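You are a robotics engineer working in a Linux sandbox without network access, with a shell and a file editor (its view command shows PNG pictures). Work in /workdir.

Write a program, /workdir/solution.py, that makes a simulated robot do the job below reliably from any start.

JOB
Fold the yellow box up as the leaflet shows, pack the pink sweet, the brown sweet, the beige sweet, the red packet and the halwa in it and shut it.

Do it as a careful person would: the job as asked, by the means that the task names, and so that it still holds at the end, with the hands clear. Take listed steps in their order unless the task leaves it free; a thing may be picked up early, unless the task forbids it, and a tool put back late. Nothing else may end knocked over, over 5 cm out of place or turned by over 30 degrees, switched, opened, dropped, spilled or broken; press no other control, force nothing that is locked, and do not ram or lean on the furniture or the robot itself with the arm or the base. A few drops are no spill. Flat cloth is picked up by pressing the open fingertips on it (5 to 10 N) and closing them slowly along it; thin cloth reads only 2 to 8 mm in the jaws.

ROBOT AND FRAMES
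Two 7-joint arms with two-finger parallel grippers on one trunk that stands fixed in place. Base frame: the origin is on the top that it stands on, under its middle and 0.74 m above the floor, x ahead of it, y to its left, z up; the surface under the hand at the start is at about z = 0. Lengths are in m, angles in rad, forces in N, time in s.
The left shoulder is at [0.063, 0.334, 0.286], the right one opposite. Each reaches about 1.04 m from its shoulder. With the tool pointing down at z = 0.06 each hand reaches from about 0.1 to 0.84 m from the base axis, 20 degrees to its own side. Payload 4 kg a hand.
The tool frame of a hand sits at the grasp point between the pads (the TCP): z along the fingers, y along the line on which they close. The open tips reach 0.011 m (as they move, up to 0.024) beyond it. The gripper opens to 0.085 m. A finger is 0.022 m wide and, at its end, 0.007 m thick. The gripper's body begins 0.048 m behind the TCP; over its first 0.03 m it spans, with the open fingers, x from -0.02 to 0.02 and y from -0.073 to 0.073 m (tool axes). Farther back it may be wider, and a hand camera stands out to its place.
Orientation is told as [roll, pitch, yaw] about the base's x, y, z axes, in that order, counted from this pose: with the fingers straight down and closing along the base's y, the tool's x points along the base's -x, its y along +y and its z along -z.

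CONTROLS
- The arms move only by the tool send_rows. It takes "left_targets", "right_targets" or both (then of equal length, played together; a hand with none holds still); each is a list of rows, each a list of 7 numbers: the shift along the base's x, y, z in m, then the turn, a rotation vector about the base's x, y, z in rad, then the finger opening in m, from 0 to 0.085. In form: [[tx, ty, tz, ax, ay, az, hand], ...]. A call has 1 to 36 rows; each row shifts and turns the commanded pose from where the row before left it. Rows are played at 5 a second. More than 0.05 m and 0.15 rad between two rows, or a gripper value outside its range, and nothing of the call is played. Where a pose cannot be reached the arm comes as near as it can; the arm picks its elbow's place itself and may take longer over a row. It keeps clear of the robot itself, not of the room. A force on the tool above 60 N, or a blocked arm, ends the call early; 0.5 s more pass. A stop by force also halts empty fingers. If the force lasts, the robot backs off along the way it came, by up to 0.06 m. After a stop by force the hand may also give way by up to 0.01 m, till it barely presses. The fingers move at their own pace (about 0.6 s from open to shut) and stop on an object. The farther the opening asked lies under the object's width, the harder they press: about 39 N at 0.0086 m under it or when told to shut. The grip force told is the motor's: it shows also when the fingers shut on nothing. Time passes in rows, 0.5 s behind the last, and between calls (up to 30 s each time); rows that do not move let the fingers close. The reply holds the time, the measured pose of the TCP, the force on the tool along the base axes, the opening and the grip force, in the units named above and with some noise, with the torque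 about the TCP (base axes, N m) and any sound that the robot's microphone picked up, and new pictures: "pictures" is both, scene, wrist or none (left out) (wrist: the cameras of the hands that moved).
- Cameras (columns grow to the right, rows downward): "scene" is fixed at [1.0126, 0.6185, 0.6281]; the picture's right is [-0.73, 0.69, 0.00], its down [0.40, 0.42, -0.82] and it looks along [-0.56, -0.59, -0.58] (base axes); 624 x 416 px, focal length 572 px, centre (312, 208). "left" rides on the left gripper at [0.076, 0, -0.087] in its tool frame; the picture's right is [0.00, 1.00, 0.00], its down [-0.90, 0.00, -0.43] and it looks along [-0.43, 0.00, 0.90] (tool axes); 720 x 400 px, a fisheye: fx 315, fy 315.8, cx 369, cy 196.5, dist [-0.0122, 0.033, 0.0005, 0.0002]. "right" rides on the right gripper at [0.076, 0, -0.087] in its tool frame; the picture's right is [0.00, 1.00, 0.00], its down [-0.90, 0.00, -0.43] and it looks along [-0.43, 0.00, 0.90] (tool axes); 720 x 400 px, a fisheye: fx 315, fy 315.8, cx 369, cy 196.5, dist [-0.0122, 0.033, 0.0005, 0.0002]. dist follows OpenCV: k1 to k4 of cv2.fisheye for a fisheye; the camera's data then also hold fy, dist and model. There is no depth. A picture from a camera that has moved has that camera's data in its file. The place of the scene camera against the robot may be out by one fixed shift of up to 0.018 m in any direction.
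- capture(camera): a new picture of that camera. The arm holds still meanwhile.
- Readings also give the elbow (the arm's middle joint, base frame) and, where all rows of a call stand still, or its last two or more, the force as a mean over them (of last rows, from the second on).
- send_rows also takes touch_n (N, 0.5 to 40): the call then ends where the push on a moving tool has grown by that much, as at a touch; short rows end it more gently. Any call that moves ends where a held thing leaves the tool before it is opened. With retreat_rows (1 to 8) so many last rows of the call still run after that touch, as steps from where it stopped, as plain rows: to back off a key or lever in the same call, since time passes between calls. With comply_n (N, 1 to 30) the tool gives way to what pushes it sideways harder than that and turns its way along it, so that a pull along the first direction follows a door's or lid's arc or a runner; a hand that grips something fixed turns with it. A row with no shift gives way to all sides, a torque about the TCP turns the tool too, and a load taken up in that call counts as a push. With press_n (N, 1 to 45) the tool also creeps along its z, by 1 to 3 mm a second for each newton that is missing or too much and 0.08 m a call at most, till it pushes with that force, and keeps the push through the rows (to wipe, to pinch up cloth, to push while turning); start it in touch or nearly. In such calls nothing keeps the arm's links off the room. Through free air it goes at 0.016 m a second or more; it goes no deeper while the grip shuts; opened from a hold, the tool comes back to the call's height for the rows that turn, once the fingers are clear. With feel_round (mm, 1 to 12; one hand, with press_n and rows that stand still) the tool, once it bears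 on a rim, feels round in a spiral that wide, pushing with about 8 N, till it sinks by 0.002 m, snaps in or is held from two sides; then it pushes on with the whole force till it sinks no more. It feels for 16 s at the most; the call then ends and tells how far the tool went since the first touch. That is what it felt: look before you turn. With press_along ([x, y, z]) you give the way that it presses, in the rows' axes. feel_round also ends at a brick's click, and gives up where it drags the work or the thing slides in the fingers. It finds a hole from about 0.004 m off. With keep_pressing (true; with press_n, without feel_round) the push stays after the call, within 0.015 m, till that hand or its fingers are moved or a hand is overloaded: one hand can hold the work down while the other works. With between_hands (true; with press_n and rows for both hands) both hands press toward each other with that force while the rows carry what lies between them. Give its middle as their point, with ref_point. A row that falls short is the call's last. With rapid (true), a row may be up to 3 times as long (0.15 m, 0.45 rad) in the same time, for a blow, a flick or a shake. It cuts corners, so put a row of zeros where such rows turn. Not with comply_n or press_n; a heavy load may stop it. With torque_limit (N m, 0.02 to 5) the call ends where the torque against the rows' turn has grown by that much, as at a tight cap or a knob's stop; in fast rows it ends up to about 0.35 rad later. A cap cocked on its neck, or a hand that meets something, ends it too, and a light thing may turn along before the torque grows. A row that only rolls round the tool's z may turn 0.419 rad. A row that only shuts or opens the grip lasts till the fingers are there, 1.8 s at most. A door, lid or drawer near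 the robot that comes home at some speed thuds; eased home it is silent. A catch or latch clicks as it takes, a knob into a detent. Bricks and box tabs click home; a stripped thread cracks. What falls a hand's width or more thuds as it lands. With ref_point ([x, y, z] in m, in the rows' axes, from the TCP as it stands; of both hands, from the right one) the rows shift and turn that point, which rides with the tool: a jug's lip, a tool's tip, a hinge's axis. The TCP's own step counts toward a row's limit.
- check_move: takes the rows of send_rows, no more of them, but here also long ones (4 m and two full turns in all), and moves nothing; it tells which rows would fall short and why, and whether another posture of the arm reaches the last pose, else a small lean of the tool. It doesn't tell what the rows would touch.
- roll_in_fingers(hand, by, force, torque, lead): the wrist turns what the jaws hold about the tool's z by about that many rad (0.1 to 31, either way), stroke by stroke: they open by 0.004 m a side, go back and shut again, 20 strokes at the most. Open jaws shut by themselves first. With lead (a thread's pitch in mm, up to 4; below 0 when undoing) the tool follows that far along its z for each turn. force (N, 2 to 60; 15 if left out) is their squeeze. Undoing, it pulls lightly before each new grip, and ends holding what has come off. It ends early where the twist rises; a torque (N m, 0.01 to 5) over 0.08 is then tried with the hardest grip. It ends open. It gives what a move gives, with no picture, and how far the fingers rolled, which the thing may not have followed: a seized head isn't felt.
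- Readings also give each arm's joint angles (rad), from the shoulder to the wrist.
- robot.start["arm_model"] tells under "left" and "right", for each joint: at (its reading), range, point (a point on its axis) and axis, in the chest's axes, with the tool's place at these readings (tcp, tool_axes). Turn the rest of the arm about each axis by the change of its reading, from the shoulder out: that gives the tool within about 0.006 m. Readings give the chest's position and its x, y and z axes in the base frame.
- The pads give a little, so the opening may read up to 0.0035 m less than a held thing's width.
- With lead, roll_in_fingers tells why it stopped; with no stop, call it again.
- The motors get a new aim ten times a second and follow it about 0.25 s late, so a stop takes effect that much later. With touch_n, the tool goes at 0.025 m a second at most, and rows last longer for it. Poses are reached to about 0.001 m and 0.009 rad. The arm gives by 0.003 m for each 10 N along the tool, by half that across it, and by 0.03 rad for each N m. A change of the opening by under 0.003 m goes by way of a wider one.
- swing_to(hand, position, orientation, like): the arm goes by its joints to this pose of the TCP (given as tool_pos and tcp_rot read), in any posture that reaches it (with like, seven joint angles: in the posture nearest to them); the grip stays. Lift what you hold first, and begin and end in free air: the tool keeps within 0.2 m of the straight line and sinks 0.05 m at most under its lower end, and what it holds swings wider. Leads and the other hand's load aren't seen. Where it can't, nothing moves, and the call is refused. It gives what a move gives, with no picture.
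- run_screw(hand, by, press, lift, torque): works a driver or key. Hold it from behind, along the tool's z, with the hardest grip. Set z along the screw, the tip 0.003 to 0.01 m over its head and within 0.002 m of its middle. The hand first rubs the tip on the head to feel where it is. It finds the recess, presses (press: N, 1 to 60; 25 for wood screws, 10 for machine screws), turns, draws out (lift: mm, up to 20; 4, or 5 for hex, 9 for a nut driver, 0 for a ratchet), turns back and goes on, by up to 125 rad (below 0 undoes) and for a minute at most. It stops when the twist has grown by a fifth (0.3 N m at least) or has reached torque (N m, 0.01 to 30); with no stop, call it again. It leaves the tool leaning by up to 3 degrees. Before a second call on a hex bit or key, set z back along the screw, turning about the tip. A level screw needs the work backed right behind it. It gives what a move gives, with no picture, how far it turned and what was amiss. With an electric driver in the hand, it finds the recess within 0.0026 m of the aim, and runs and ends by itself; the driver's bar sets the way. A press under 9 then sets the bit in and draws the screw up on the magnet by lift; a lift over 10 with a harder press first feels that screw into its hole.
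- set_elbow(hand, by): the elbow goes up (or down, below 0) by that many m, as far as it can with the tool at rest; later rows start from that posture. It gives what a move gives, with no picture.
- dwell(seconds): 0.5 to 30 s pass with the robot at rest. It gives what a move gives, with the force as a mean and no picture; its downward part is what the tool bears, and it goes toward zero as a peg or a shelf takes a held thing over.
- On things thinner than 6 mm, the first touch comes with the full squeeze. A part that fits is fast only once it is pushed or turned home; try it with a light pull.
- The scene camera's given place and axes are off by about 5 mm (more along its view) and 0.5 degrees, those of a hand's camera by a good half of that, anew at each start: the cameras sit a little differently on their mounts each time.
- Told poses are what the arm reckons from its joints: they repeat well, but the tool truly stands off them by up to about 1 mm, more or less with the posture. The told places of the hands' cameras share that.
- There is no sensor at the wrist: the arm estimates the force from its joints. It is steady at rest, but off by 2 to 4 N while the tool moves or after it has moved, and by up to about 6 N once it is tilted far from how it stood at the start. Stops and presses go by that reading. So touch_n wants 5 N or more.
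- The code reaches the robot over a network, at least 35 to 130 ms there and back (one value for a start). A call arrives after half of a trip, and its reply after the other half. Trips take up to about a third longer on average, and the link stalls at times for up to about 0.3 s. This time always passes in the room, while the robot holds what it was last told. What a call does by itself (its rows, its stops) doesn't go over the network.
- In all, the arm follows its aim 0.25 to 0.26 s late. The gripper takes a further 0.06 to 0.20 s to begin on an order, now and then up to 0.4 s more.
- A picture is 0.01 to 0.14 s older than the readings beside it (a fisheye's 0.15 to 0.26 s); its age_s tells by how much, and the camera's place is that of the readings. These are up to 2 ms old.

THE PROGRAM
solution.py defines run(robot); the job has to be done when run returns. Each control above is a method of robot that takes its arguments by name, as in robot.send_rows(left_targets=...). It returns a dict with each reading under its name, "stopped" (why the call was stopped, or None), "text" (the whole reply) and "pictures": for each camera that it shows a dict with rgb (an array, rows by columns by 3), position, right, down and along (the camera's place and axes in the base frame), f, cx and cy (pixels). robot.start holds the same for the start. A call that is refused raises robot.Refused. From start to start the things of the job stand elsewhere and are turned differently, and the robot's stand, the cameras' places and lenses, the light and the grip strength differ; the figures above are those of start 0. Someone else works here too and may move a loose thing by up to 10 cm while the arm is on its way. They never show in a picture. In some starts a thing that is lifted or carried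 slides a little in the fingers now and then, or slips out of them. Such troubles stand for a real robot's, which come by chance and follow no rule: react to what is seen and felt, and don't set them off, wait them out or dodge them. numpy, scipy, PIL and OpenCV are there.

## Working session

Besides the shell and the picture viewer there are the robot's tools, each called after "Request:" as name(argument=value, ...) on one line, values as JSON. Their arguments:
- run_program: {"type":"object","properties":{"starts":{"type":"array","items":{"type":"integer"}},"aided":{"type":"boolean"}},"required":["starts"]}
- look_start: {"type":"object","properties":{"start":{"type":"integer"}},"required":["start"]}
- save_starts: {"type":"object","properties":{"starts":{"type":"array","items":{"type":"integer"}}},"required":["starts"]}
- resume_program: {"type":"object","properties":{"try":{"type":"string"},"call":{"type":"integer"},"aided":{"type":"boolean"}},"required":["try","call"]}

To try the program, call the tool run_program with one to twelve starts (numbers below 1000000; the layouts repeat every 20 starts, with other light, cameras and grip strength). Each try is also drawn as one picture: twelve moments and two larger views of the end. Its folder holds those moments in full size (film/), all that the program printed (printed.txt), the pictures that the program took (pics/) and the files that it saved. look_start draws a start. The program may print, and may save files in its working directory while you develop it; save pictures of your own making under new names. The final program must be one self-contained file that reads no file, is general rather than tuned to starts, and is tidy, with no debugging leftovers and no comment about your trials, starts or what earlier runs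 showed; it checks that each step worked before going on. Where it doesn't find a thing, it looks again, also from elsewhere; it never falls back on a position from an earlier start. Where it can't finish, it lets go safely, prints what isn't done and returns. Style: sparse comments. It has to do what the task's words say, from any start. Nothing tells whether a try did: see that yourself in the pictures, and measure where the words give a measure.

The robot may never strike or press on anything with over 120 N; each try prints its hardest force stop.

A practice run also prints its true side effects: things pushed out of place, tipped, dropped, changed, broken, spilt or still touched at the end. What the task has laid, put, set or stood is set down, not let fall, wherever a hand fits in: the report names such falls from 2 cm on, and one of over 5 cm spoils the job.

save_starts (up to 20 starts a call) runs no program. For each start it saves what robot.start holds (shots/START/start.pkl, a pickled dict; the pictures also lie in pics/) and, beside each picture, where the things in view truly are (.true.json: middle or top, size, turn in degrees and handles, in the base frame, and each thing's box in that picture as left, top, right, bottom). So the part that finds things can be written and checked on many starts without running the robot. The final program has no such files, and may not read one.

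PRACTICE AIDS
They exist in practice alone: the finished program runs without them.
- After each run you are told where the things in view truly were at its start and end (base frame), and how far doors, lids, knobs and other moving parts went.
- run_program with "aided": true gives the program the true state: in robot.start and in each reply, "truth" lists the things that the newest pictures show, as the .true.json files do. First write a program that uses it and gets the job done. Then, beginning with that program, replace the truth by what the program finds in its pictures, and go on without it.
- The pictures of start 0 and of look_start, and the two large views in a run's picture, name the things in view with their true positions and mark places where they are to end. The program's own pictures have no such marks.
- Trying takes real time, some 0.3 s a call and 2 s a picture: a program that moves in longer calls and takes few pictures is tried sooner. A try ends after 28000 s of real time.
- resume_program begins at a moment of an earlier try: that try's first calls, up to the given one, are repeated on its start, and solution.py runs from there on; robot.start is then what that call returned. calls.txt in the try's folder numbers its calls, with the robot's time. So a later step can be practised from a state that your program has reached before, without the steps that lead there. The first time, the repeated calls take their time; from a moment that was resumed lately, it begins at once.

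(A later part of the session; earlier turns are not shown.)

```bash
cd /workdir && cat core.py model.py
```

```text
import re
from collections import namedtuple
from contextlib import suppress

import cv2
import numpy as np
from scipy.optimize import least_squares
from scipy.spatial.transform import Rotation

rad, deg = np.radians, np.degrees
X, Y, Z = np.eye(3)
DOWN = np.diag([-1.0, 1.0, -1.0])
HANDS = ('left', 'right')
TIP = 0.0238
YAW_MID = rad(-145)
SHOULDER = {'left': np.array([0.063, 0.334, 0.286]), 'right': np.array([0.063, -0.334, 0.286])}
WRIST_TO_TIP, FOLDED, EASY_REACH, FULL_REACH = 0.333, 0.25, 0.69, 0.725
COMPLIANCE = np.array([[0.69, 0, 0.25], [0, 0.95, 0], [0.25, 0, 0.67]]) / 1000


class Failed(Exception):
    pass


class Snagged(Exception):
    """A hand ran into something; the stroke is given up so that the robot can look before it goes on."""


def turn(vec):
    return Rotation.from_rotvec(vec).as_matrix()


def rotvec(matrix):
    return Rotation.from_matrix(matrix).as_rotvec()


def wrap(angle, mid=0.0):
    return (angle - mid + np.pi) % (2 * np.pi) - np.pi + mid


def unit(v):
    return np.asarray(v, float) / np.linalg.norm(v, axis=-1, keepdims=True)


def attitude(yaw, lean_x=0.0, lean_y=0.0):
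    """Tool axes for a yaw and a lean of the wrist toward +x and +y, in degrees."""
    return turn(rad([-lean_y, lean_x, 0])) @ turn(Z * rad(yaw)) @ DOWN


def split(axes):
    """Tilt (a rotation vector) and yaw of the tool, the yaw within the wrist's range."""
    side = np.cross(-Z, axes[:, 2])
    tilt = side / max(np.linalg.norm(side), 1e-9) * np.arccos(np.clip(-axes[2, 2], -1, 1))
    flat = turn(-tilt) @ axes
    return tilt, wrap(np.arctan2(-flat[0, 1], flat[1, 1]), YAW_MID)


def tip_length(opening):
    return np.interp(opening, [0, 0.02, 0.04, 0.06, 0.085], [TIP, 0.0234, 0.0216, 0.0182, 0.011])


class Pose:
    def __init__(self, pos, axes, opening):
        self.pos, self.axes, self.opening = np.array(pos, float), axes, float(opening)

    def shifted(self, by):
        return Pose(self.pos + by, self.axes, self.opening)

    def opened(self, opening):
        return Pose(self.pos, self.axes, opening)

    def above(self, height):
        return self.shifted(Z * max(0, height - self.tip()[2]))

    def tip(self, x=0.0, y=0.0):
        return self.pos + self.axes @ [x, y, tip_length(self.opening)]


def give(hand, pos, force):
    """How far beyond a contact the arm must aim to press on it with this force."""
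    out = unit((pos - SHOULDER[hand]) * [1, 1, 0])
    basis = np.array([out, np.cross(Z, out), Z])
    beyond = basis.T @ COMPLIANCE @ basis @ force
    return beyond * min(1, 0.029 / (np.linalg.norm(beyond) + 1e-9))


def pressing(hand, pose, force):
    return pose.shifted(give(hand, pose.pos, force))


def in_reach(hand, pose, reach=EASY_REACH):
    """Leans the tool about its tip where the arm would be too stretched or too folded."""
    tip, axes = pose.tip(), pose.axes
    for _ in range(3):
        home = SHOULDER[hand] - (tip - WRIST_TO_TIP * axes[:, 2])
        excess = np.linalg.norm(home) - np.clip(np.linalg.norm(home), FOLDED, reach)
        axes = turn(unit(np.cross(-axes[:, 2], home)) * excess / WRIST_TO_TIP) @ axes
    return Pose(tip - axes[:, 2] * tip_length(pose.opening), axes, pose.opening)


def against(pose, normal):
    """Backs the shut fingertips off along a surface's normal till they only touch it."""
    return pose.shifted(normal * (np.abs(normal @ pose.axes[:, :2]) @ [0.011, 0.007]))


def between(a, b, step=0.04, swing=0.13):
    (tilt_a, yaw_a), (tilt_b, yaw_b) = split(a.axes), split(b.axes)
    angle = np.hypot(np.linalg.norm(tilt_b - tilt_a), yaw_b - yaw_a)
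    n = int(max(1, np.ceil(np.linalg.norm(b.pos - a.pos) / step), np.ceil(angle / swing)))
    while True:
        poses = [Pose(a.pos + t * (b.pos - a.pos),
                      turn(tilt_a + t * (tilt_b - tilt_a)) @ turn(Z * (yaw_a + t * (yaw_b - yaw_a))) @ DOWN,
                      a.opening + t * (b.opening - a.opening)) for t in np.arange(1, n + 1) / n]
        if all(np.linalg.norm(rotvec(q.axes @ p.axes.T)) < 0.148 for p, q in zip([a] + poses, poses)):
            return poses
        n += 1


class Arms:
    def __init__(self, robot):
        self.robot, self.reply, self.aim, self.clicks = robot, robot.start, {}, 0
        for hand in HANDS:
            self.aim[hand] = self.pose(hand)

    def pose(self, hand):
        axes = Rotation.from_euler('xyz', self.reply[hand + '_tcp_rot']).as_matrix() @ DOWN
        return Pose(self.reply[hand + '_tool_pos'], axes, np.clip(self.width(hand), 0, 0.085))

    def width(self, hand):
        return self.reply[hand + '_grip_width']

    def force(self, hand):
        return np.array(self.reply[hand + '_force'])

    def resync(self, hand):
        self.aim[hand] = self.pose(hand).opened(self.aim[hand].opening)

    def trim(self, hand):
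        """In free air, takes out any offset that a pose out of reach has left between the aim and the tool."""
        if np.linalg.norm(self.lag(hand)) > 0.0025 or np.linalg.norm(rotvec(self.pose(hand).axes @ self.aim[hand].axes.T)) > 0.03:
            self.resync(hand)

    def path(self, hand, poses, step=0.04):
        rows, last = [], self.aim[hand]
        for pose in poses:
            rows += between(last, in_reach(hand, pose, FULL_REACH), step)
            last = rows[-1]
        return rows

    def move(self, step=0.04, left=None, right=None, again=4, **options):
        """Takes each hand through its poses; gives the reason if the motion was stopped."""
        paths = {h: self.path(h, p, step) for h, p in zip(HANDS, (left, right)) if p}
        count = max(map(len, paths.values()))
        for first in range(0, count, 36):
            targets = {}
            for hand, poses in paths.items():
                rows = targets[hand + '_targets'] = []
                for i in range(first, min(count, first + 36)):
                    a, b = self.aim[hand], poses[min(i, len(poses) - 1)]
                    rows.append([*map(float, b.pos - a.pos), *map(float, rotvec(b.axes @ a.axes.T)), b.opening])
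                    self.aim[hand] = b
            self.reply = self.robot.send_rows(**targets, **options)
            trace(self, paths, options)
            text = self.reply['text']
            self.clicks += text.count('click')
            stop = self.reply['stopped'] or ('out of reach' if 'out of reach' in text else None)
            if not stop:
                continue
            slack = {h: [self.aim[h]] for h in HANDS
                     if h not in paths and np.linalg.norm(self.force(h)) < 700 * np.linalg.norm(self.lag(h))}
            for hand in (*paths, *slack):
                self.resync(hand)
            if re.search('passed its limit|was blocked', text):
                raise Snagged(stop)
            # Card that slides between the fingers sets off the alarm for a lost load, which slackens both arms.
            alarm = re.search(r'row (\d+).*left the tool', text)
            if alarm and slack and again >= 0:
                self.move(0.012, again=-1, **slack)
            if alarm and again > 0:
                rest = {h: poses[min(first + int(alarm[1]), len(poses) - 1):] for h, poses in paths.items()}
                return self.move(step, again=again - 1, **rest, **options)
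            return stop

    def go(self, hand, *poses, **options):
        return self.move(**{hand: poses}, **options)

    def rise(self, hand, height):
        """The way up till the fingertips are at this height, first easing off whatever they press on."""
        here, lag = self.aim[hand], self.lag(hand)
        eased = between(here, here.shifted(lag), 0.012) if np.linalg.norm(lag) > 0.004 else [here]
        return eased + [in_reach(hand, eased[-1].above(height))]

    def over(self, hand, pose, height):
        return self.rise(hand, height) + [in_reach(hand, pose.above(height)), pose.shifted(Z * 0.012), pose]

    def lag(self, hand):
        return self.pose(hand).pos - self.aim[hand].pos

    def swing(self, hand, pose, like):
        angles = Rotation.from_matrix(pose.axes @ DOWN).as_euler('xyz')
        self.reply = self.robot.swing_to(hand=hand, position=list(map(float, pose.pos)),
                                         orientation=list(map(float, angles)), like=like)
        self.resync(hand)


class Frame:
    """A level frame under a thing's middle. The box's x points to its far side, its y to its front wall."""

    def __init__(self, x, y, yaw, z=0.0):
        self.put(x, y, yaw, z)

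    def put(self, x, y, yaw, z=0.0):
        self.origin, self.yaw = np.array([x, y, z]), yaw
        self.axes = turn(Z * yaw)

    def world(self, point):
        return self.origin + np.asarray(point, float) @ self.axes.T

    def local(self, point):
        return (np.asarray(point, float) - self.origin) @ self.axes

    def tool(self, point, axes, opening=0.0, x=0.0, y=0.0):
        """The pose that brings the fingertips, or a corner (x, y) of them, to a point of the box."""
        axes = self.axes @ axes
        return Pose(self.world(point) - axes @ [x, y, tip_length(opening)], axes, opening)


SIDE_X, FRONT_Y, EAR_Y, WING_X, INNER_Y, LID_END = 0.0965, 0.0815, 0.0785, 0.0926, 0.136, -0.283
CARD, HINGE_Z, WALL, INNER, TAB, LID, TUCK = 0.003, 0.0015, 0.048, 0.047, 0.003, 0.1537, 0.038
SIDES = {1: 'far', -1: 'near'}

Kind = namedtuple('Kind', 'width length height colour place')
ITEMS = {'pink sweet': Kind(0.04, 0.07, 0.02, (198, 115, 118), (0.054, -0.032)),
         'brown sweet': Kind(0.04, 0.07, 0.02, (144, 84, 44), (0, -0.032)),
         'beige sweet': Kind(0.04, 0.07, 0.018, (184, 140, 76), (-0.054, -0.032)),
         'red packet': Kind(0.066, 0.046, 0.02, (154, 42, 34), (0.038, 0.038)),
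         'halwa': Kind(0.051, 0.051, 0.021, (210, 121, 27), (-0.04, 0.038))}
LABEL, TRAY_Z = (222, 203, 169), 0.004


def cutting_plan():
    """Each panel's parent and its outline on the flat blank, in mm; the first two corners span its crease."""
    def strip(x0, y0, x1, y1):
        return [(-x0, y0), (x0, y0), (x1, y1), (-x1, y1)]

    plan = {'floor': (None, strip(96.5, -81.5, 96.5, 81.5)),
            'front wall': ('floor', strip(96, 81.5, 96, 129.3)),
            'wall top': ('front wall', strip(93, 129.3, 93, 136.3)),
            'inner wall': ('wall top', strip(93, 136.3, 90.6, 183)),
            'back wall': ('floor', strip(96, -81.5, 96, -129.3)),
            'lid': ('back wall', strip(92.6, -129.3, 92.6, -283)),
            'flap': ('lid', strip(86.7, -283, 75.5, -321))}
    for sign, side in SIDES.items():
        for name, parent, outline in (
                ('side', 'floor', [(96.5, -78.5), (96.5, 78.5), (144, 78.5), (144, -78.5)]),
                ('front ear', side + ' side', [(98, 78.5), (142, 78.5), (142, 119), (131.5, 138.4), (98, 138.4)]),
                ('back ear', side + ' side', [(98, -78.5), (142, -78.5), (142, -113), (132, -132.4), (98, -132.4)]),
                ('tab', 'inner wall', [(34, 183), (70, 183), (68, 186), (36, 186)]),
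                ('wing', 'lid', [(92.6, -273.5), (92.6, -133.5), (103, -139), (117, -153), (131, -177), (131, -259.3)])):
            plan[f'{side} {name}'] = parent, [(sign * x, y) for x, y in outline]
    return {name: (parent, np.c_[np.array(outline) / 1000, np.full(len(outline), HINGE_Z)])
            for name, (parent, outline) in plan.items()}


PLAN = cutting_plan()
PANELS = list(PLAN)


class Box(Frame):
    def __init__(self):
        super().__init__(0.55, 0, 0)
        self.angle = dict.fromkeys(PANELS, 0.0)

    def state(self, **angles):
        return np.array([*self.origin[:2], self.yaw, *rad(list({**self.angle, **angles}.values()))])

    def adopt(self, state):
        self.put(*state[:2], wrap(state[2]))
        self.angle = dict(zip(PANELS, deg(state[3:])))


class Card:
    """The blank as jointed slabs. A state is x, y, yaw and the creases' angles."""

    def __init__(self):
        self.planes = np.tile([0, 0, 1, CARD], (len(PLAN), 8, 1))
        self.planes[:, 1] = [0, 0, -1, 0]
        self.cut = np.zeros(self.planes.shape[:2], bool)
        owner, rim, tangent = [], [], []
        for i, (name, (_, outline)) in enumerate(PLAN.items()):
            creases = [other[:2] for child, (parent, other) in PLAN.items() if name in (child, parent) and 'tab' not in child]
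            for j, (a, b) in enumerate(zip(outline, np.roll(outline, -1, 0))):
                out = unit(np.cross(b - a, Z))
                out *= np.sign(out @ (a - outline.mean(0)))
                self.planes[i, j + 2] = [*out, out @ a]
                self.cut[i, j + 2] = not any(np.allclose((crease - a) @ out, 0) for crease in creases)
                count = round(np.linalg.norm(b - a) / 0.007)
                rim += [a + (k + 0.5) / count * (b - a) + Z * face for k in range(count) for face in (-CARD / 2, CARD / 2)]
                owner += [i] * 2 * count
                tangent += [unit(b - a)] * 2 * count
        self.owner, self.rim, self.tangent = np.array(owner), np.array(rim), np.array(tangent)
        self.hinges = np.cross(Z, self.planes[:, 2, :3])

    def fold(self, state, camera):
        """The turn and the shift that take each panel from the flat blank into a camera's axes."""
        position, axes = camera
        turns, shifts = turn(self.hinges * state[3:, None]), np.zeros((len(PLAN), 3))
        turns[0], shifts[0] = axes.T @ turn(Z * state[2]), ([*state[:2], 0] - position) @ axes
        for i, (parent, outline) in list(enumerate(PLAN.values()))[1:]:
            j = PANELS.index(parent)
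            shifts[i] = shifts[j] + turns[j] @ (outline[0] - turns[i] @ outline[0])
            turns[i] = turns[j] @ turns[i]
        return turns, shifts

    def rays(self, folded, chosen=slice(None)):
        turns, shifts = (part[self.owner[chosen]] for part in folded)
        return unit(np.einsum('nij,nj->ni', turns, self.rim[chosen]) + shifts)

    def looks_yellow(self, folded, rays):
        """Whether each ray first meets a face of the card, and not a cut edge or the room."""
        normals = np.einsum('pij,pkj->pki', folded[0], self.planes[..., :3])
        offsets = self.planes[..., 3] + np.einsum('pki,pi->pk', normals, folded[1])
        nearness = (normals / (offsets[..., None] + 1e-12)).astype(np.float32) @ rays.T.astype(np.float32)
        facing = offsets < 0
        leave = nearness.max(1, initial=0, where=~facing[..., None])
        face = nearness.min(1, initial=1e6, where=(facing & ~self.cut)[..., None])
        enter = np.minimum(face, nearness.min(1, initial=1e6, where=(facing & self.cut)[..., None]))
        enter[enter <= leave] = 0
        first = enter.argmax(0), np.arange(len(rays))
        return (enter[first] > 0) & (enter[first] == face[first])
```

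```bash
cd /workdir && cat sight.py things.py dev.py deveyes.py
```

```text
class Sight:
    """One picture, with how yellow it is and where a gripper hides the view."""

    def __init__(self, picture, mount):
        self.picture, self.mount, self.f = picture, mount, picture['f']
        self.rgb = cv2.GaussianBlur(np.float32(picture['rgb']), (0, 0), 0.6)
        r, g, b = cv2.split(self.rgb)
        self.yellow = np.clip(((g - 0.3 * r - 0.7 * b) / (r + 12) - 0.12) / 0.14, 0, 1)
        dark = np.uint8((self.rgb.max(2) < 110) & (r - b < 0.42 * r + 5))
        dark = cv2.morphologyEx(cv2.medianBlur(dark, 5), cv2.MORPH_OPEN, np.ones((8, 8)))
        self.clear = 1 - np.float32(cv2.dilate(dark, np.ones((11, 11)), borderValue=1))

    def camera(self):
        axes = np.array([self.picture[key] for key in ('right', 'down', 'along')]).T
        return self.picture['position'] + axes @ self.mount[3:], axes @ turn(self.mount[:3])

    def sample(self, image, rays):
        lens, (x, y, z) = self.picture, np.moveaxis(np.atleast_2d(rays), -1, 0)
        radius = np.hypot(x, y) + 1e-9
        angle = np.minimum(np.arctan2(radius, z), 1.4)
        bent = angle * np.polyval([*lens['dist'][::-1], 1], angle ** 2) if lens.get('model') == 'fisheye' else np.tan(angle)
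        columns, rows = lens['cx'] + self.f * bent * x / radius, lens['cy'] + lens.get('fy', self.f) * bent * y / radius
        values = cv2.remap(image, np.float32(columns), np.float32(rows), cv2.INTER_LINEAR)
        return values.reshape(rays.shape[:-1] + image.shape[2:])

    def at(self, image, points):
        position, axes = self.camera()
        return self.sample(image, (points - position) @ axes)


Edges = namedtuple('Edges', 'chosen rays across offsets strength')
Area = namedtuple('Area', 'span spins')
NEARBY, ANYWHERE = Area(0.12, [0]), Area(0.25, rad(range(0, 360, 60)))


class BoxFinder:
    """Fits the jointed card to the borders of the yellow in pictures."""

    def __init__(self):
        self.card, self.tolerance = Card(), 6

    def edges(self, sight, state, reach):
        """The borders that should show, and the best step from yellow within so many pixels of each."""
        card, folded = self.card, self.card.fold(state, sight.camera())
        rays = card.rays(folded)
        tangents = np.einsum('nij,nj->ni', folded[0][card.owner], card.tangent)
        across, chosen = unit(np.cross(rays, tangents)) / sight.f, np.flatnonzero(sight.sample(sight.clear, rays) > 0.5)

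        def change(pixels):
            ray, step = rays[chosen], pixels * across[chosen]
            return np.subtract(*card.looks_yellow(folded, np.r_[ray - step, ray + step]).reshape(2, -1) * 1)

        way = change(0.3)
        chosen, way = chosen[way != 0], way[way != 0]
        across[chosen] *= way[:, None]
        chosen = chosen[change(2) > 0]
        if not len(chosen):
            return Edges(chosen, rays[:0], rays[:0], *np.zeros((2, 0)))
        steps = np.arange(-reach - 2.5, reach + 2.6, 0.5)
        profile = sight.sample(sight.yellow, rays[chosen, None] + across[chosen, None] * steps[:, None])
        fall = cv2.filter2D(profile, -1, np.array([[1, 1, 1, 1, 0.5, 0, -0.5, -1, -1, -1, -1]]) / 4.5)[:, 5:-5]
        fall *= 1 - 0.3 * (steps[5:-5] / reach) ** 2
        return Edges(chosen, rays[chosen], across[chosen] * sight.f ** 2, steps[5:-5][fall.argmax(1)], fall.max(1))

    def score(self, sights, state, reach):
        """How much border is where the state wants it, less what is missing; and the share found."""
        seen = [self.edges(sight, state, reach) for sight in sights]
        found = np.concatenate([np.clip(edges.strength / 0.5, 0, 1) for edges in seen])
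        crowding = np.concatenate([np.exp((edges.rays @ edges.rays.T - 1) * (sight.f / 5) ** 2).sum(1)
                                   for sight, edges in zip(sights, seen)])
        return ((2.2 * found - 1.2) / crowding).sum(), found.sum() / max(len(found), 40)

    def refine(self, sights, start, loose, reaches, mounts=()):
        """Least squares on the pose, on the creases that are loose by so many rad, and on the given cameras' mounts."""
        slack = np.r_[0.02, 0.02, 0.1, np.broadcast_to(loose, len(PLAN)), ([0.006] * 3 + [0.003] * 3) * len(mounts), 0.5]
        free, values = np.flatnonzero(slack), np.r_[start, np.ravel(mounts), 0]

        def settle(x):
            changed = values.copy()
            changed[free] += x * slack[free]
            for mount, new in zip(mounts, changed[len(start):-1].reshape(-1, 6)):
                mount[:] = new
            return changed[:len(start)], changed[-1]

        def misfit(x):
            state, bleed = settle(x)
            pixels = np.concatenate([
                (((self.card.rays(self.card.fold(state, sight.camera()), edges.chosen) - edges.rays) * edges.across).sum(1)
                 - edges.offsets + bleed) * (edges.strength > 0.25) for sight, edges in zip(sights, seen)]) / (0.4 + reach / 8)
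            return np.r_[0.4 * np.sign(pixels) * np.sqrt(np.log1p(pixels ** 2)), x]

        x = np.zeros(len(free))
        for reach in reaches:
            seen = [self.edges(sight, settle(x)[0], reach) for sight in sights]
            x = least_squares(misfit, x, max_nfev=8, ftol=1e-3).x
        return settle(x)[0]

    def search(self, sights, state, span):
        """The best place on a grid round the state: yellow on the panels, and none on the table beside them."""
        turns, shifts = self.card.fold(np.r_[0, 0, 0, state[3:]], (np.zeros(3), np.eye(3)))
        on = np.concatenate([(0.75 * self.card.rim[self.card.owner == i][::9] + 0.25 * outline.mean(0)) @ turns[i].T + shifts[i]
                             for i, (_, outline) in enumerate(PLAN.values())])
        table = np.stack(np.meshgrid(np.arange(-0.18, 0.19, 0.025), np.arange(-0.36, 0.23, 0.025), 0), -1).reshape(-1, 3)
        gap = (np.linalg.norm((table[:, None] - on)[..., :2], axis=2) - 0.4 * on[:, 2]).min(1)
        points = np.r_[on, table[(gap > 0.03) & (gap < 0.055)]]
        weights = np.where(np.arange(len(points)) < len(on), 1, -1.5)
        maps = [cv2.GaussianBlur((sight.yellow - 0.4) * sight.clear, (0, 0), 3) for sight in sights]
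        state = state.copy()
        for span, spin, count in ((span, 0.52, round(span / 0.018)), (0.016, 0.12, 4)):
            grid = np.linspace(-span, span, 2 * count + 1)
            places = np.stack(np.meshgrid(state[0] + grid, state[1] + grid, 0), -1).reshape(-1, 3)
            yaws = state[2] + np.linspace(-spin, spin, 9)
            scores = np.array([sum(sight.at(image, places[:, None] + points @ turn(Z * yaw).T) @ weights
                                   for sight, image in zip(sights, maps)) for yaw in yaws])
            i, j = np.unravel_index(scores.argmax(), scores.shape)
            state[:3] = *places[j, :2], yaws[i]
        return state

    def scan(self, sights, state, panel):
        index = PANELS.index(panel)
        length = np.ptp(PLAN[panel][1] @ self.card.planes[index, 2, :3])
        angles = np.arange(*rad([-70, 110] if panel.endswith(' ear') else [0, 125]), 0.0035 / length)
        tries = np.tile(state, (len(angles), 1))
        tries[:, index + 3] = angles
        return max([state, *tries], key=lambda other: self.score(sights, other, 3)[0] - 2 * np.abs(other - state).sum())

    def fit(self, sights, state, moved):
        state = self.refine(sights, state, 0, (14, 6))
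        for panel in moved:
            state = self.scan(sights, state, panel)
        loose = [0.15 if panel in moved else 0.04 * (abs(angle) > 0.1) for panel, angle in zip(PANELS, state[3:])]
        return self.refine(sights, state, loose, (6, 3, 2))

    def follow(self, box, sights, expected, searches=(None, NEARBY, ANYWHERE)):
        """Updates the box from pictures, trying the panels that were worked on as expected, as they were, and flat."""
        def best(guesses):
            states = [self.fit(sights, guess, expected) for guess in guesses]
            fits.extend((*self.score(sights, state, self.tolerance), state) for state in states)
            return max(fits, key=lambda entry: entry[0])[1:]

        fits, starts = [], [box.state(**expected), box.state()][:1 + bool(expected)]
        for area in searches:
            share, state = best(starts if not area else [self.search(sights, start + np.eye(len(start))[2] * spin, area.span)
                                                         for start in starts for spin in area.spins])
            if expected:
                share, state = best(np.r_[state[:3], start[3:]] for start in (*starts, box.state(**dict.fromkeys(expected, 0))))
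            log('   follow', area and area.span, round(share, 2))
            if share > (0.7 if area else 0.85):
                box.adopt(state)
                return True
        return False


def tone(rgb):
    """Lightness, redness and yellowness, on a scale on which the light only adds a constant."""
    return np.log(np.float32(rgb) + 20) @ np.float32([[0.4, 2, 0], [0.4, -2, 1.2], [0.4, 0, -1.2]])


def pattern(kind, yaw, step):
    """A thing's top as a small map of tones, and the weight of each cell."""
    cells = np.arange(-round(0.04 / step), round(0.04 / step) + 1) * step
    x, y = np.meshgrid(cells, cells)
    u, v = x * np.cos(yaw) + y * np.sin(yaw), y * np.cos(yaw) - x * np.sin(yaw)
    along, across = (abs(u), abs(v)) if kind.width > kind.length else (abs(v), abs(u))

    def inside(margin):
        return np.clip(0.5 + margin / 0.006, 0, 1)[..., None]

    long, short = max(kind[:2]) / 2, min(kind[:2]) / 2
    if long == short:
        weight, label = inside(long - 0.004 - np.hypot(u, v)), 0.3 * inside(0.001 - abs(np.hypot(u, v) - 0.02))
        text = inside(np.minimum(0.0155 - along, 0.0065 - across)) * [0.4, 0.48, 0.1]
    else:
        weight, label = inside(np.minimum(long - along, short - across) - 0.002), inside(long / 2 - along)
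        text = inside(np.minimum(0.016 - along, 0.003 - across)) * [0.2, 0.3, 0.34]
    return tone((kind.colour + label * np.subtract(LABEL, kind.colour)) * (1 - text)), np.float32(weight[..., 0] / weight.sum())


def match(sight, kind, centre, span, step, yaws):
    """Where, round a point at the height of its top, a thing's pattern fits best: the fit (up to 1), place and yaw."""
    fine, every = np.arange(-span - 0.04, span + 0.04, 0.001), np.s_[::round(step * 1000), ::round(step * 1000)]
    points = np.stack(np.meshgrid(centre[0] + fine, centre[1] + fine, centre[2]), -1)[:, :, 0]
    plan, points = tone(cv2.GaussianBlur(sight.at(sight.rgb, points), (0, 0), 1.8)[every]), points[every]
    margin, found = round(0.04 / step), []
    for yaw in yaws:
        tones, weight = pattern(kind, yaw, step)
        usual = np.tensordot(weight, tones)
        tones -= usual
        mean = cv2.filter2D(plan, -1, weight)
        shared = sum(cv2.filter2D(plan[..., c], -1, tones[..., c] * weight) for c in range(3))
        spread = cv2.filter2D((plan ** 2).sum(2), -1, weight) - (mean ** 2).sum(2) + np.tensordot(weight, tones ** 2).sum()
        cast = np.maximum(((mean - usual) ** 2 * [0.1, 0.5, 0.5]).sum(2) - 0.03, 0)
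        fits = (2 * shared / (spread + cast))[margin:-margin, margin:-margin]
        cell = np.unravel_index(fits.argmax(), fits.shape)
        found.append((fits[cell], points[cell[0] + margin, cell[1] + margin], yaw))
    return max(found, key=lambda entry: entry[0])


def has_text(sight, kind, top, yaw):
    along = turn(Z * yaw) @ (X if kind.width > kind.length else Y)
    lines = top + np.linspace(-0.014, 0.014, 29)[:, None] * along + np.outer([-0.011, 0, 0.011], np.cross(Z, along))[:, None]
    before, text, after = sight.at(sight.rgb, lines)[..., 1].mean(1)
    return text < 0.92 * min(before, after)


def spot(sight, name, centre, span, awaited=False, levels=(TRAY_Z, TRAY_Z + 0.02)):
    """Finds the named thing near a point under it. Its size in the picture tells on which level it lies."""
    def on_level(z):
        return camera + (top - camera) * (z + kind.height - camera[2]) / (top - camera)[2]

    kind, camera = ITEMS[name], sight.camera()[0]
    _, top, yaw = match(sight, kind, centre + Z * kind.height, span, 0.003, rad(range(0, 180, 12)))
    level = max(levels, key=lambda z: match(sight, kind, on_level(z - 0.003), 0.005, 0.001, [yaw])[0])
    fit, top, yaw = match(sight, kind, on_level(level), 0.005, 0.001, yaw + rad(range(-9, 10, 2)))
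    rival = max(match(sight, other, top, 0.008, 0.002, [yaw, yaw + np.pi / 2])[0] for other in ITEMS.values() if other != kind)
    spotted(sight, name, centre, span, fit, rival, *top[:2], yaw, level, has_text(sight, kind, top, yaw))
    plain = fit > max(0.7 if name == 'halwa' else 0.8, rival) and has_text(sight, kind, top, yaw)
    if plain or (awaited and fit > max(0.55, rival - 0.2)):
        return Frame(*top[:2], yaw, level)


class Eyes(BoxFinder):
    def __init__(self, robot):
        super().__init__()
        self.robot, self.mounts = robot, {camera: np.zeros(6) for camera in (*HANDS, 'scene')}

    def look(self, camera):
        return Sight(self.robot.capture(camera=camera)['pictures'][camera], self.mounts[camera])

    def calibrate(self, box, sights):
        """Learns from several views of the flat blank how the hands' cameras sit on their mounts."""
        state = self.refine(sights, box.state(), 0, (14, 6))
        box.adopt(self.refine(sights, state, 0, (8, 4, 3, 2), [self.mounts[hand] for hand in HANDS]))
        self.tolerance = 2.5
import time, sys, re, pickle
LOG=open('log.txt','w'); T0=time.time()
np.set_printoptions(precision=4,suppress=True,linewidth=200)
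def log(*a):
    print(*a,file=LOG); LOG.flush()
CUR={'n':0}; TRUTH={}; TRUE_ITEMS={}
def trace(arms,paths,options):
    r=arms.reply; s=''
    for h in (HANDS if r['stopped'] else paths):
        m=arms.pose(h); a=arms.aim[h]; B=CUR.get('box') or Frame(0,0,0)
        s+=' %s%s e%.0f F%s w%.1f'%(h[0],(B.local(m.tip())*1000).round().astype(int),np.linalg.norm(m.pos-a.pos)*1000,(arms.force(h)@B.axes).round().astype(int),arms.width(h)*1000)
    extra=[l for l in r['text'].split('\n') if not re.match(r'(left_|right_|chest|clock|left joints allow|right joints allow)',l)]
    log('  %.1f %s%s'%(r['clock'],[f.name for f in __import__('traceback').extract_stack() if f.name not in('go','move','insist','trace')][-1],s),' | '.join(e[:110] for e in extra))
def tname(p):
    return 'yellow box '+{'flap':'lid flap'}.get(p,p).replace('far','left').replace('near','right').replace(' wing',' lid wing')
def absorb(things):
    sweets=[t for t in things if t['name']=='sweet']
    for t in things:
        if t['name']!='sweet': TRUTH[t['name']]=t
        if t['name'] in ITEMS: TRUE_ITEMS[t['name']]=t
    for t in sweets:
        if t['size'][2]<0.019: TRUE_ITEMS['beige sweet']=t
    two=[t for t in sweets if t['size'][2]>=0.019]
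    if len(two)==2: TRUE_ITEMS['pink sweet'],TRUE_ITEMS['brown sweet']=two
    elif two and 'pink sweet' in TRUE_ITEMS:
        TRUE_ITEMS[min(('pink sweet','brown sweet'),key=lambda n:np.linalg.norm(np.subtract(TRUE_ITEMS[n]['centre'],two[0]['centre'])))]=two[0]
    if 'yellow box' in TRUTH:
        b=TRUTH['yellow box']; CUR['box']=Frame(b['centre'][0],b['centre'][1],wrap(rad(b['yaw']+180)))
def true_angles():
    return {p:TRUTH[tname(p)].get('now',0.) if tname(p) in TRUTH and p!='floor' else 0. for p in PANELS}
def short(p): return ''.join(w[0] for w in p.split()) if ' ' in p else p
def state(tag):
    if 'yellow box' not in TRUTH: return log('#',tag)
    b=TRUTH['yellow box']; A=true_angles(); old=CUR.get('said',{})
    log('#',tag,'(%.0f %.0f %.0f t%d)'%(b['centre'][0]*1000,b['centre'][1]*1000,deg(CUR['box'].yaw),b['tilt']),' '.join('%s=%.0f'%(''.join(w[0] for w in p.split()) if ' ' in p else p,a) for p,a in A.items() if abs(a-old.get(p,0))>=1.5))
    CUR['said']={p:(a if abs(a-old.get(p,0))>=1.5 else old.get(p,0)) for p,a in A.items()}
def is_mock(): return type(CUR['robot']).__name__=='Mock'
def peek(tag,camera='scene'):
    if is_mock() or 'truth' not in CUR['robot'].start: return
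    o=CUR['robot'].capture(camera=camera); absorb(o.get('truth',[])); state(tag)
    if 'heard' in o.get('text',''): log('HEARD IN CAPTURE',o['text'][-100:])
def record(kind,pictures,**more):
    if is_mock(): return
    CUR['n']+=1; b=CUR.get('box')
    pickle.dump(dict(kind=kind,pictures=pictures,pose=b and (*b.origin[:2],b.yaw),angles=true_angles(),items=dict(TRUE_ITEMS),**more),open('obs%03d.pkl'%CUR['n'],'wb'))
def joints(arms):
    log('   q',arms.reply['left_joint angles'],arms.reply['right_joint angles'])
def layout(robot):
    b=[t for t in robot.start['truth'] if t['name']=='yellow box'][0]
    return int(np.argmin(np.linalg.norm(np.array(LAYOUTS)-b['centre'][:2],axis=1)))
LAYOUTS=[[0.544, -0.019], [0.553, -0.084], [0.575, 0.099], [0.54, -0.046], [0.536, -0.065], [0.546, -0.129], [0.54, -0.089], [0.607, -0.142], [0.551, 0.004], [0.543, -0.017], [0.576, -0.124], [0.6, 0.009], [0.612, 0.002], [0.564, 0.013], [0.546, 0.046], [0.582, -0.095], [0.567, -0.145], [0.597, -0.001], [0.568, -0.037], [0.608, -0.094]]
def spotted(sight,name,centre,span,fit,rival,x,y,yaw,level,text):
    t=TRUE_ITEMS.get(name); e=''
    if t and 'truth' in CUR['robot'].start:
        c=t['centre']; d=turn(Z*-rad(t['yaw']))@[x-c[0],y-c[1],0]*1000
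        e='err %.1f %.1f %.0f true (%.0f %.0f %.0f y%d t%d)'%(d[0],d[1],deg(wrap(2*(yaw-rad(t['yaw']+(0 if name=='red packet' else 90))))/2),*(np.array(c)*1000),t['yaw'],t['tilt'])
    log('# spot',name,'span',span,'%.2f/%.2f'%(fit,rival),'at %.0f %.0f %.0f%s'%(x*1000,y*1000,level*1000,'' if text else ' NOTEXT'),e)
    if CUR.get('saved') is not sight: record('item',[sight.picture],name=name,mount=sight.mount.copy(),centre=centre,span=span); CUR['saved']=sight
PlainEyes=Eyes
class Eyes(PlainEyes):
    def __init__(self,robot):
        super().__init__(robot); CUR['robot']=robot; absorb(robot.start.get('truth',[]))
    def look(self,camera):
        o=self.robot.capture(camera=camera)
        if not is_mock(): absorb(o.get('truth',[]))
        return Sight(dict(o['pictures'][camera],name=camera),self.mounts[camera])
    def report(self,tag,box,expected=()):
        if 'truth' not in self.robot.start:
            CUR['box']=Frame(*box.origin[:2],box.yaw)
            return log('#',tag,'(%.0f %.0f %.1f)'%(*(box.origin[:2]*1000),deg(box.yaw)),' '.join('%s=%.0f'%(short(p),box.angle[p]) for p in expected))
        b=CUR['box']; A=true_angles()
        log('#',tag,'(%.0f %.0f %.0f) err (%.1f %.1f %.1f)'%(*(b.origin[:2]*1000),deg(b.yaw),*((box.origin-b.origin)[:2]*1000),deg(wrap(box.yaw-b.yaw))),' '.join('%s=%.0f/%.0f'%(short(p),box.angle[p],a) for p,a in A.items() if p in expected or abs(a-box.angle[p])>6))
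    def calibrate(self,box,sights):
        if is_mock(): return
        record('calibrate',[s.picture for s in sights]); super().calibrate(box,sights); self.report('CAL',box); log('   mounts',*[np.r_[deg(m[:3]),m[3:]*1000].round(1) for m in self.mounts.values()])
    def follow(self,box,sights,expected,*more):
        if is_mock():
            CUR['k']=CUR.get('k',0)+1; box.angle.update(expected)
            if CUR['k']<3: box.put(*CUR['box'].origin[:2],CUR['box'].yaw)
            return True
        record('follow',[s.picture for s in sights],expected=dict(expected),before=box.state(),mounts=[s.mount.copy() for s in sights],more=[[a and tuple(a) for a in m] for m in more])
        ok=super().follow(box,sights,expected,*more); self.report('LOOK%d%s'%(CUR['n'],'' if ok else ' LOST'),box,expected)
        return ok
plain_spot=spot
def spot(sight,name,centre,span,*more):
    if not is_mock(): return plain_spot(sight,name,centre,span,*more)
    if span<0.13: return Frame(*centre[:2],CUR.get('yaw',0) if centre[1]>0.1 else 0,centre[2])
    t=TRUE_ITEMS[name]; CUR['yaw']=rad(t['yaw']+90); return Frame(*t['centre'][:2],CUR['yaw'],TRAY_Z)
def resume(robot,source=None):
    """source: an earlier obs pickle that gives the mounts."""
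    arms,eyes,box=Arms(robot),Eyes(robot),Box()
    if not is_mock():
        for c in ('scene','left','right'): eyes.look(c)
    for h in HANDS:
        if arms.width(h)<0.004: arms.aim[h].opening=0
        if arms.force(h)[2]>8:
            arms.go(h,arms.aim[h].shifted(Z*0.03),arms.aim[h].shifted(Z*0.06)); arms.resync(h)
    eyes.tolerance=2.5 if source else 5
    if source:
        for h,m in zip(HANDS,source): eyes.mounts[h][:]=np.r_[rad(m[:3]),np.array(m[3:])/1000]
    b=CUR['box']; box.put(*b.origin[:2],b.yaw); box.angle.update(true_angles()); state('resumed')
    return arms,eyes,box
```

```bash
cd /workdir && cat fold.py
```

```text
FOLDING_PLACE, PACKING_PLACE = Frame(0.58, -0.15, 0), Frame(0.575, -0.05, 0)
LEFT_HOLD, RIGHT_HOLD = attitude(-90, -8, 30), attitude(-270, 0, -30)
ALONG, SLANT = attitude(-180), attitude(-270, 0, -25)
ROLL_X, FRONT_PIN = 0.04, np.array([0, 8, -35])
# The inner and the outer fingertip (y, z in mm), the push, and the widest opening at which the card has followed.
ROLL = [((29, 79), (84, 27), 7, 90), ((41, 58), (84, 26), 7, 70), ((43, 45), (84, 24), 7, 60),
        ((49, 34), (84, 22), 6, 47), ((58, 25), (84, 20), 4, 39), ((66, 20), (84, 19), 2, 35)]


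def attempts(count, failure):
    """Counts tries for a loop that leaves on success."""
    yield from range(count)
    raise Failed(failure)


def until(done, count, failure):
    for attempt in range(count):
        if done():
            return
        yield attempt
    if not done():
        raise Failed(failure)


def until_bent(box, panel, angle):
    return until(lambda: box.angle[panel] > angle, 4, f'the {panel} does not stay folded')


def inspect(arms, eyes, box, hand, y, expected={}, height=0.17, axes=ALONG, x=-0.01):
    """Looks where the box is and how the panels that were worked on stand, from other places if need be."""
    for dx, dy, dz in ((0, 0, 0), (0.03, 0.03, 0.03), (-0.02, -0.02, 0.08)):
        view = box.tool([x + dx, y + dy * (1 if hand == 'left' else -1), height + dz], axes)
        arms.go(hand, *arms.rise(hand, 0.1), in_reach(hand, view))
        arms.trim(hand)
        if eyes.follow(box, [eyes.look(hand)], expected, (None, NEARBY)):
            return
    if not eyes.follow(box, [eyes.look(camera) for camera in (hand, 'scene')], expected, (NEARBY, ANYWHERE)):
        raise Failed('the box cannot be made out')


def slide(arms, box, goal):
    """One stroke of dragging the card under two fingertips."""
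    spin = np.clip(1.5 * wrap(goal.yaw - box.yaw), -rad(64), rad(64))
    shift = 1.15 * (goal.origin - box.origin)
    steps = int(max(np.linalg.norm(shift) / 0.012, abs(spin) / 0.09)) + 2
    down, stroke = {}, {}
    for hand, side, axes in (('left', 1, attitude(-90, 0, 18)), ('right', -1, attitude(-270, 0, -18))):
        tips = [box.origin + t * shift + side * 0.11 * turn(Z * spin * (t - 0.5)) @ Y + Z * CARD
                for t in np.linspace(0, 1, steps + 1)]
        touch = [against(Pose(tip - axes[:, 2] * TIP, axes, 0), Z) for tip in tips]
        down[hand] = arms.over(hand, touch[0].shifted(Z * 0.002), 0.08)
        stroke[hand] = [pressing(hand, touch[0], -14 * Z)] * 2
        stroke[hand] += [pressing(hand, b, 6 * unit(b.pos - a.pos + 1e-6) - 14 * Z) for a, b in zip(touch, touch[1:])]
        stroke[hand] += [stroke[hand][-1], touch[-1], touch[-1].shifted(Z * 0.03)]
    arms.move(**down)
    arms.move(**stroke)
    box.put(*goal.origin[:2], box.yaw + spin / 1.5)


def survey(arms, eyes, box, yaws, height=0.2):
    poses = {}
    for hand, y, yaw in zip(HANDS, (0.05, -0.17), yaws):
        tip = box.origin * [0, 1, 0] + [0.55, y, height]
        poses[hand] = arms.rise(hand, 0.08) + [in_reach(hand, Pose(tip + Z * TIP, attitude(yaw), 0))]
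    arms.move(**poses)
    for hand in HANDS:
        arms.trim(hand)
    return [eyes.look(hand) for hand in HANDS]


def place_blank(arms, eyes, box):
    eyes.follow(box, [eyes.look('scene')], {}, [ANYWHERE])
    seen = True
    for _ in attempts(12, 'the blank cannot be found or slid to a free place'):
        sights = survey(arms, eyes, box, (-90, -270), 0.2 if seen else 0.28)
        seen = eyes.follow(box, sights, {})
        if not seen:
            eyes.follow(box, [eyes.look('scene')], {}, [ANYWHERE])
        elif np.linalg.norm(box.origin - FOLDING_PLACE.origin) < 0.008 and abs(box.yaw) < rad(3):
            break
        else:
            slide(arms, box, FOLDING_PLACE)
    eyes.calibrate(box, sights + survey(arms, eyes, box, (-180, -180)))


def hold(arms, hand, box, point, axes, force):
    """Pins the card down with the shut fingertips, unless they are there already."""
    touch = against(box.tool([*point, CARD], axes), Z)
    firm = pressing(hand, touch, box.axes @ force)
    if np.linalg.norm(firm.pos - arms.aim[hand].pos) > 0.008:
        arms.go(hand, *arms.over(hand, touch.shifted(Z * 0.002), 0.08), *between(touch, firm, 0.008))


class Crease:
    """A level fold line, worked with the narrow side of the shut fingers."""

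    def __init__(self, hand, box, hinge, out, reach, axes, room=0.007):
        self.hand, self.box, self.out, self.reach, self.axes = hand, box, out, reach, axes
        self.hinge, self.clear = np.array([*hinge, HINGE_Z]), reach + room

    def place(self, point, force=(0, 0, 0)):
        pose = self.box.tool(self.hinge + point, self.axes, x=-0.011 * np.sign(self.axes[:, 0] @ self.out))
        return pressing(self.hand, pose, self.box.axes @ force)

    def at(self, angle, radius, inward=0.0, onward=0.0):
        along = self.out * np.cos(rad(angle)) + Z * np.sin(rad(angle))
        across = Z * np.cos(rad(angle)) - self.out * np.sin(rad(angle))
        return self.place(radius * along - CARD / 2 * across, onward * across - inward * along)

    def beside(self, angle):
        r, a = self.reach, rad(angle)
        return self.place(self.out * (r * np.cos(a) + CARD / 2 * np.sin(a)) + Z * max(0.002, r * np.sin(a) - 0.012),
                          -4 * self.out)


def prise(arms, crease, force, top=50):
    """Lifts a flat panel by friction on its edge, and lets it spring back to a slant."""
    hand, r = crease.hand, crease.reach
    poses = arms.over(hand, crease.at(0, crease.clear).shifted(Z * 0.002), 0.08)
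    poses += [crease.at(0, r + 0.007), crease.at(0, r + 0.007, 0, -3), crease.at(0, r + 0.003, 0, -3)]
    poses += [crease.at(0, r, force * t, -3) for t in (0, 0.3, 0.6, 1, 1)]
    arms.go(hand, *poses)
    arms.go(hand, *[crease.at(a, r, force, min(a / 4, 4)) for a in np.linspace(0, top, 14)])
    arms.go(hand, crease.at(top, r + 0.008), crease.at(4, crease.clear).above(0.7 * r), crease.at(4, crease.clear))


def lift(arms, crease, angle, force):
    """Brings the fingers beside a panel's free edge, prising it up first if it lies flat."""
    if angle < 12:
        prise(arms, crease, force)
        peek('prised')
    else:
        arms.go(crease.hand, *arms.over(crease.hand, crease.at(4, crease.clear), 0.08))


def fold_over(arms, crease, angle, force, seconds):
    """Bends a slanting panel far past its place and holds it there, since it springs back."""
    hand, radius = crease.hand, crease.reach - 0.012
    arc = np.linspace(90, angle, 8)
    arms.go(hand, *[crease.beside(a) for a in range(2, 90, 6)],
            *[crease.at(a, radius, 0, np.interp(a, [angle - 15, angle], [7, force])) for a in arc])
    arms.robot.dwell(seconds=seconds)
    peek('over')
    back = [crease.at(a, radius) for a in np.linspace(angle - 15, 0.6 * angle - 20, 6)]
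    arms.go(hand, *back, back[-1].shifted(Z * 0.04))


def raise_sides(arms, eyes, box):
    for side, name in SIDES.items():
        panel = name + ' side'
        crease = Crease('right', box, (side * SIDE_X, -0.005), side * X, WALL, attitude(-180, -5 if side > 0 else 0))
        for attempt in until_bent(box, panel, 84):
            with suppress(Snagged):
                hold(arms, 'left', box, (-side * 0.045, 0.025), LEFT_HOLD, [side * 8, 0, -35])
                arms.go('right', box.tool([side * 0.15, -0.07, 0.11], crease.axes))
                lift(arms, crease, box.angle[panel], 17 + attempt)
                fold_over(arms, crease, 150 + 2 * attempt, 17, 6)
            inspect(arms, eyes, box, 'right', -0.08, {panel: 88, name + ' front ear': -30, name + ' back ear': -65})


def fold_ear(arms, hand, box, side, end, angle):
    axes = attitude(-180, side * 4, end * 24)
    poses = []
    for a in rad([-50, -35, -20, *np.arange(0, angle - 3, 9), angle, angle - 25, angle - 50, angle - 75]):
        along = end * Y * np.cos(a) - side * X * np.sin(a)
        normal = side * X * np.cos(a) + end * Y * np.sin(a)
        height = np.interp(deg(a), [25, 80], [0.012, 0.026])
        point = np.array([side * (SIDE_X + 0.002), end * EAR_Y, height]) + along * 0.04 + normal * CARD / 2
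        poses.append(against(box.tool(point, axes), box.axes @ normal))
    arms.go(hand, *arms.over(hand, poses[0], 0.075), *poses[1:-3])
    arms.robot.dwell(seconds=4)
    peek('ear over')
    arms.go(hand, *poses[-3:], poses[-1].shifted(Z * 0.05))


def fold_ears(arms, eyes, box, hand, end, pin):
    ears = {side: f"{name} {'front' if end > 0 else 'back'} ear" for side, name in SIDES.items()}
    for attempt in until(lambda: min(map(box.angle.get, ears.values())) >= 74, 4, 'the ears do not stay in'):
        with suppress(Snagged):
            pin()
            for side in (-1, 1):
                if box.angle[ears[side]] < 74:
                    fold_ear(arms, hand, box, side, end, 146 + 3 * attempt)
        inspect(arms, eyes, box, hand, end * 0.1, {'far side': 85, 'near side': 85, **dict.fromkeys(ears.values(), 82)})


def nudge_side(arms, box, side, depth):
    def at(x):
        return against(box.tool([side * x, 0.05, 0.03], attitude(-180, side * 3, 30)), box.axes @ (side * X))
    inner = at(SIDE_X - depth)
    arms.go('left', *arms.over('left', at(0.118), 0.075), *between(at(0.118), inner, 0.005), inner, inner,
            at(0.11), at(0.11).above(0.075))


def turn_ears_in(arms, eyes, box):
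    def pin_right():
        hold(arms, 'right', box, (0, -0.03), RIGHT_HOLD, [0, 0, -25])

    fold_ears(arms, eyes, box, 'right', -1, lambda: hold(arms, 'left', box, (0.045, 0.025), LEFT_HOLD, [-8, 0, -35]))
    arms.move(left=arms.rise('left', 0.085) + [box.tool([-0.11, 0.12, 0.085], attitude(-180, 0, 24))],
              right=arms.rise('right', 0.1) + [box.tool([0, -0.1, 0.11], RIGHT_HOLD)])
    fold_ears(arms, eyes, box, 'left', 1, pin_right)
    for attempt in attempts(4, 'the sides lean outward'):
        leaning = [side for side, name in SIDES.items() if box.angle[name + ' side'] < (88 if attempt < 2 else 85)]
        if not leaning:
            break
        pin_right()
        for side in leaning:
            nudge_side(arms, box, side, 0.003 + 0.004 * attempt)
        inspect(arms, eyes, box, 'left', 0.1, {'far side': 90, 'near side': 90})


def fork(box, x, inner, outer, force=(0, 0, 0)):
    """The open left fingers with their tips at two points (y, z) of the box."""
    dy, dz = np.subtract(outer, inner)
    opening = np.hypot(dy, dz)
    pose = box.tool([x, *inner], attitude(-180, 0, deg(np.arctan2(-dz, dy))), opening, y=opening / 2)
    return pressing('left', pose, box.axes @ force)


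def crease_inner_wall(arms, eyes, box):
    """With the narrow wall top pinned down, all the bend goes into the inner wall's own crease."""
    axes = attitude(-90, 3, 3)
    middle, tab = Crease('left', box, (0.015, INNER_Y), Y, INNER, axes), Crease('left', box, (0.06, INNER_Y), Y, INNER + TAB, axes)
    for attempt in until_bent(box, 'inner wall', 30):
        with suppress(Snagged):
            arms.go('left', box.tool([0.05, 0.24, 0.11], axes))
            hold(arms, 'right', box, (-0.02, INNER_Y - 0.013), attitude(-270, -32, 0), [0, 8, -38])
            peek('pinned')
            lift(arms, middle, box.angle['inner wall'], 17 + attempt)
            arms.go('left', tab.at(4, tab.clear), *[tab.beside(a) for a in range(2, 88, 5)])
            arms.robot.dwell(seconds=5)
            peek('over')
            arms.go('left', *[tab.beside(a) for a in (65, 50, 35)], tab.at(20, tab.reach + 0.02))
        inspect(arms, eyes, box, 'left', 0.15, {'inner wall': 43}, 0.13, attitude(-90), x=0.07)
    tab = Crease('left', box, (0.05, INNER_Y), Y, INNER + TAB, attitude(-90))
    for attempt in until_bent(box, 'inner wall', 75):
        with suppress(Snagged):
            hold_floor(arms, box)
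            lift(arms, tab, box.angle['inner wall'], 17)
            fold_over(arms, tab, 146 + 3 * attempt, 7, 5)
        inspect(arms, eyes, box, 'left', 0.14, {'inner wall': 84}, 0.13, tab.axes, x=0.03)


def hold_floor(arms, box):
    hold(arms, 'right', box, (0, -0.02), RIGHT_HOLD, FRONT_PIN)


def raise_front(arms, eyes, box):
    front = Crease('left', box, (0.0, FRONT_Y), Y, INNER_Y + CARD / 2 - FRONT_Y, attitude(-90), room=0.018)
    for attempt in until_bent(box, 'front wall', 30):
        if box.angle['front wall'] < 12:
            crease_inner_wall(arms, eyes, box)
        with suppress(Snagged):
            hold_floor(arms, box)
            lift(arms, front, box.angle['front wall'], 17 + attempt)
            arms.go('left', *[front.beside(a) for a in range(2, 93, 6)])
            arms.robot.dwell(seconds=5)
            peek('over')
            arms.go('left', *[front.beside(a) for a in (75, 60, 45)], front.at(25, front.reach + 0.02))
        inspect(arms, eyes, box, 'left', 0.17, {'front wall': 50, 'inner wall': 84})


def roll_front(arms, box):
    """One finger stands the front wall up, and the other swings the inner wall down over the ears."""
    def straddle(inner, outer, push=0):
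        return fork(box, ROLL_X, np.array(inner) / 1000, np.array(outer) / 1000, -push * Y)

    def follows(inner, outer, push, widest):
        stop = arms.go('left', straddle(inner, outer, push), step=0.004, again=0)
        peek('rolled')
        return stop or (np.linalg.norm(arms.lag('left')) < 0.02 and arms.width('left') < widest / 1000)

    hold_floor(arms, box)
    arms.go('right', arms.aim['right'], press_n=36, press_along=unit(box.axes @ FRONT_PIN).tolist(), keep_pressing=True)
    with suppress(Snagged):
        arms.go('left', straddle((95, 115), (150, 63)), straddle((67, 67), (122, 15)))
        if all(follows(*stage) for stage in ROLL):
            return True
    arms.go('left', *[straddle((22, 45), (95, 28))] * 2, straddle((60, 90), (135, 55)), straddle((95, 125), (165, 85)), step=0.012)
    return False


def latch_front(arms, box):
    """The left fingers keep the double wall together while the right ones start its tabs; then both press them home."""
    def squeeze(opening, height=0.02):
        return box.tool([ROLL_X, 0.078, height], ALONG, opening)

    def press(hand, *forces):
        for force in forces:
            arms.go(hand, *[pressing(hand, top[hand], box.axes @ [0, -0.25 * force, -force])] * 5, step=0.004)

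    axes = attitude(-270, -18, 0)
    top = {'left': box.tool([0.05, 0.077, 0.052], ALONG), 'right': against(box.tool([-0.075, 0.077, 0.053], axes), Z)}
    arms.go('left', squeeze(0.014), squeeze(0.007), squeeze(0.007))
    peek('squeezed')
    arms.go('right', *arms.rise('right', 0.075), box.tool([-0.075, -0.02, 0.08], axes))
    arms.trim('right')
    arms.go('right', top['right'].shifted(Z * 0.02), top['right'].shifted(Z * 0.006))
    press('right', 20, 32)
    if arms.clicks < 2:
        arms.go('left', squeeze(0.007, 0.01), step=0.002)
    if arms.clicks < 2:
        press('right', 42)
    arms.go('left', squeeze(0.05))
    arms.go('left', squeeze(0.05).above(0.075))
    peek('left off')
    arms.trim('left')
    arms.go('left', *[top['left'].shifted(Z * height) for height in (0.02, 0.02, 0.004)])
    press('right', 33)
    press('left', 15, 28)
    if arms.clicks < 2:
        press('left', 40)
    peek('home')
    arms.go('left', *arms.rise('left', 0.08))
    arms.go('right', *[top['right'].shifted(box.axes @ by) for by in (0 * Z, 0.02 * Z, [-0.02, -0.09, 0.04])], step=0.015)


def fold_front(arms, eyes, box):
    rolled = {'front wall': 90, 'wall top': 85, 'inner wall': 95}
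    for attempt in attempts(6, 'the tabs do not click home'):
        if arms.clicks >= 2 or (attempt > 2 and box.angle['front wall'] > 82):
            break
        raise_front(arms, eyes, box)
        if roll_front(arms, box):
            latch_front(arms, box)
        if arms.clicks:
            box.angle.update({**rolled, 'far front ear': 90, 'near front ear': 90})
        arms.go('right', *arms.rise('right', 0.08), box.tool([-0.1, -0.16, 0.1], ALONG))
        arms.trim('right')
        inspect(arms, eyes, box, 'left', 0.04, {} if arms.clicks else rolled)
    if arms.clicks < 2:
        print('The front wall stands, but not both tabs were heard to click.')


def carry(arms, eyes, box, goal=PACKING_PLACE):
    def grip(frame, opening):
        return frame.tool([ROLL_X, 0.078, 0.025], ALONG, opening)

    for _ in until(lambda: np.linalg.norm(box.origin - goal.origin) < 0.015, 3, 'the box cannot be slid to the tray'):
        arms.go('left', *arms.over('left', grip(box, 0.04), 0.07), grip(box, 0), grip(box, 0))
        arms.go('left', grip(goal, 0), step=0.015)
        arms.go('left', grip(goal, 0.04))
        box.put(*goal.origin[:2], goal.yaw)
        inspect(arms, eyes, box, 'left', 0.02)
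```

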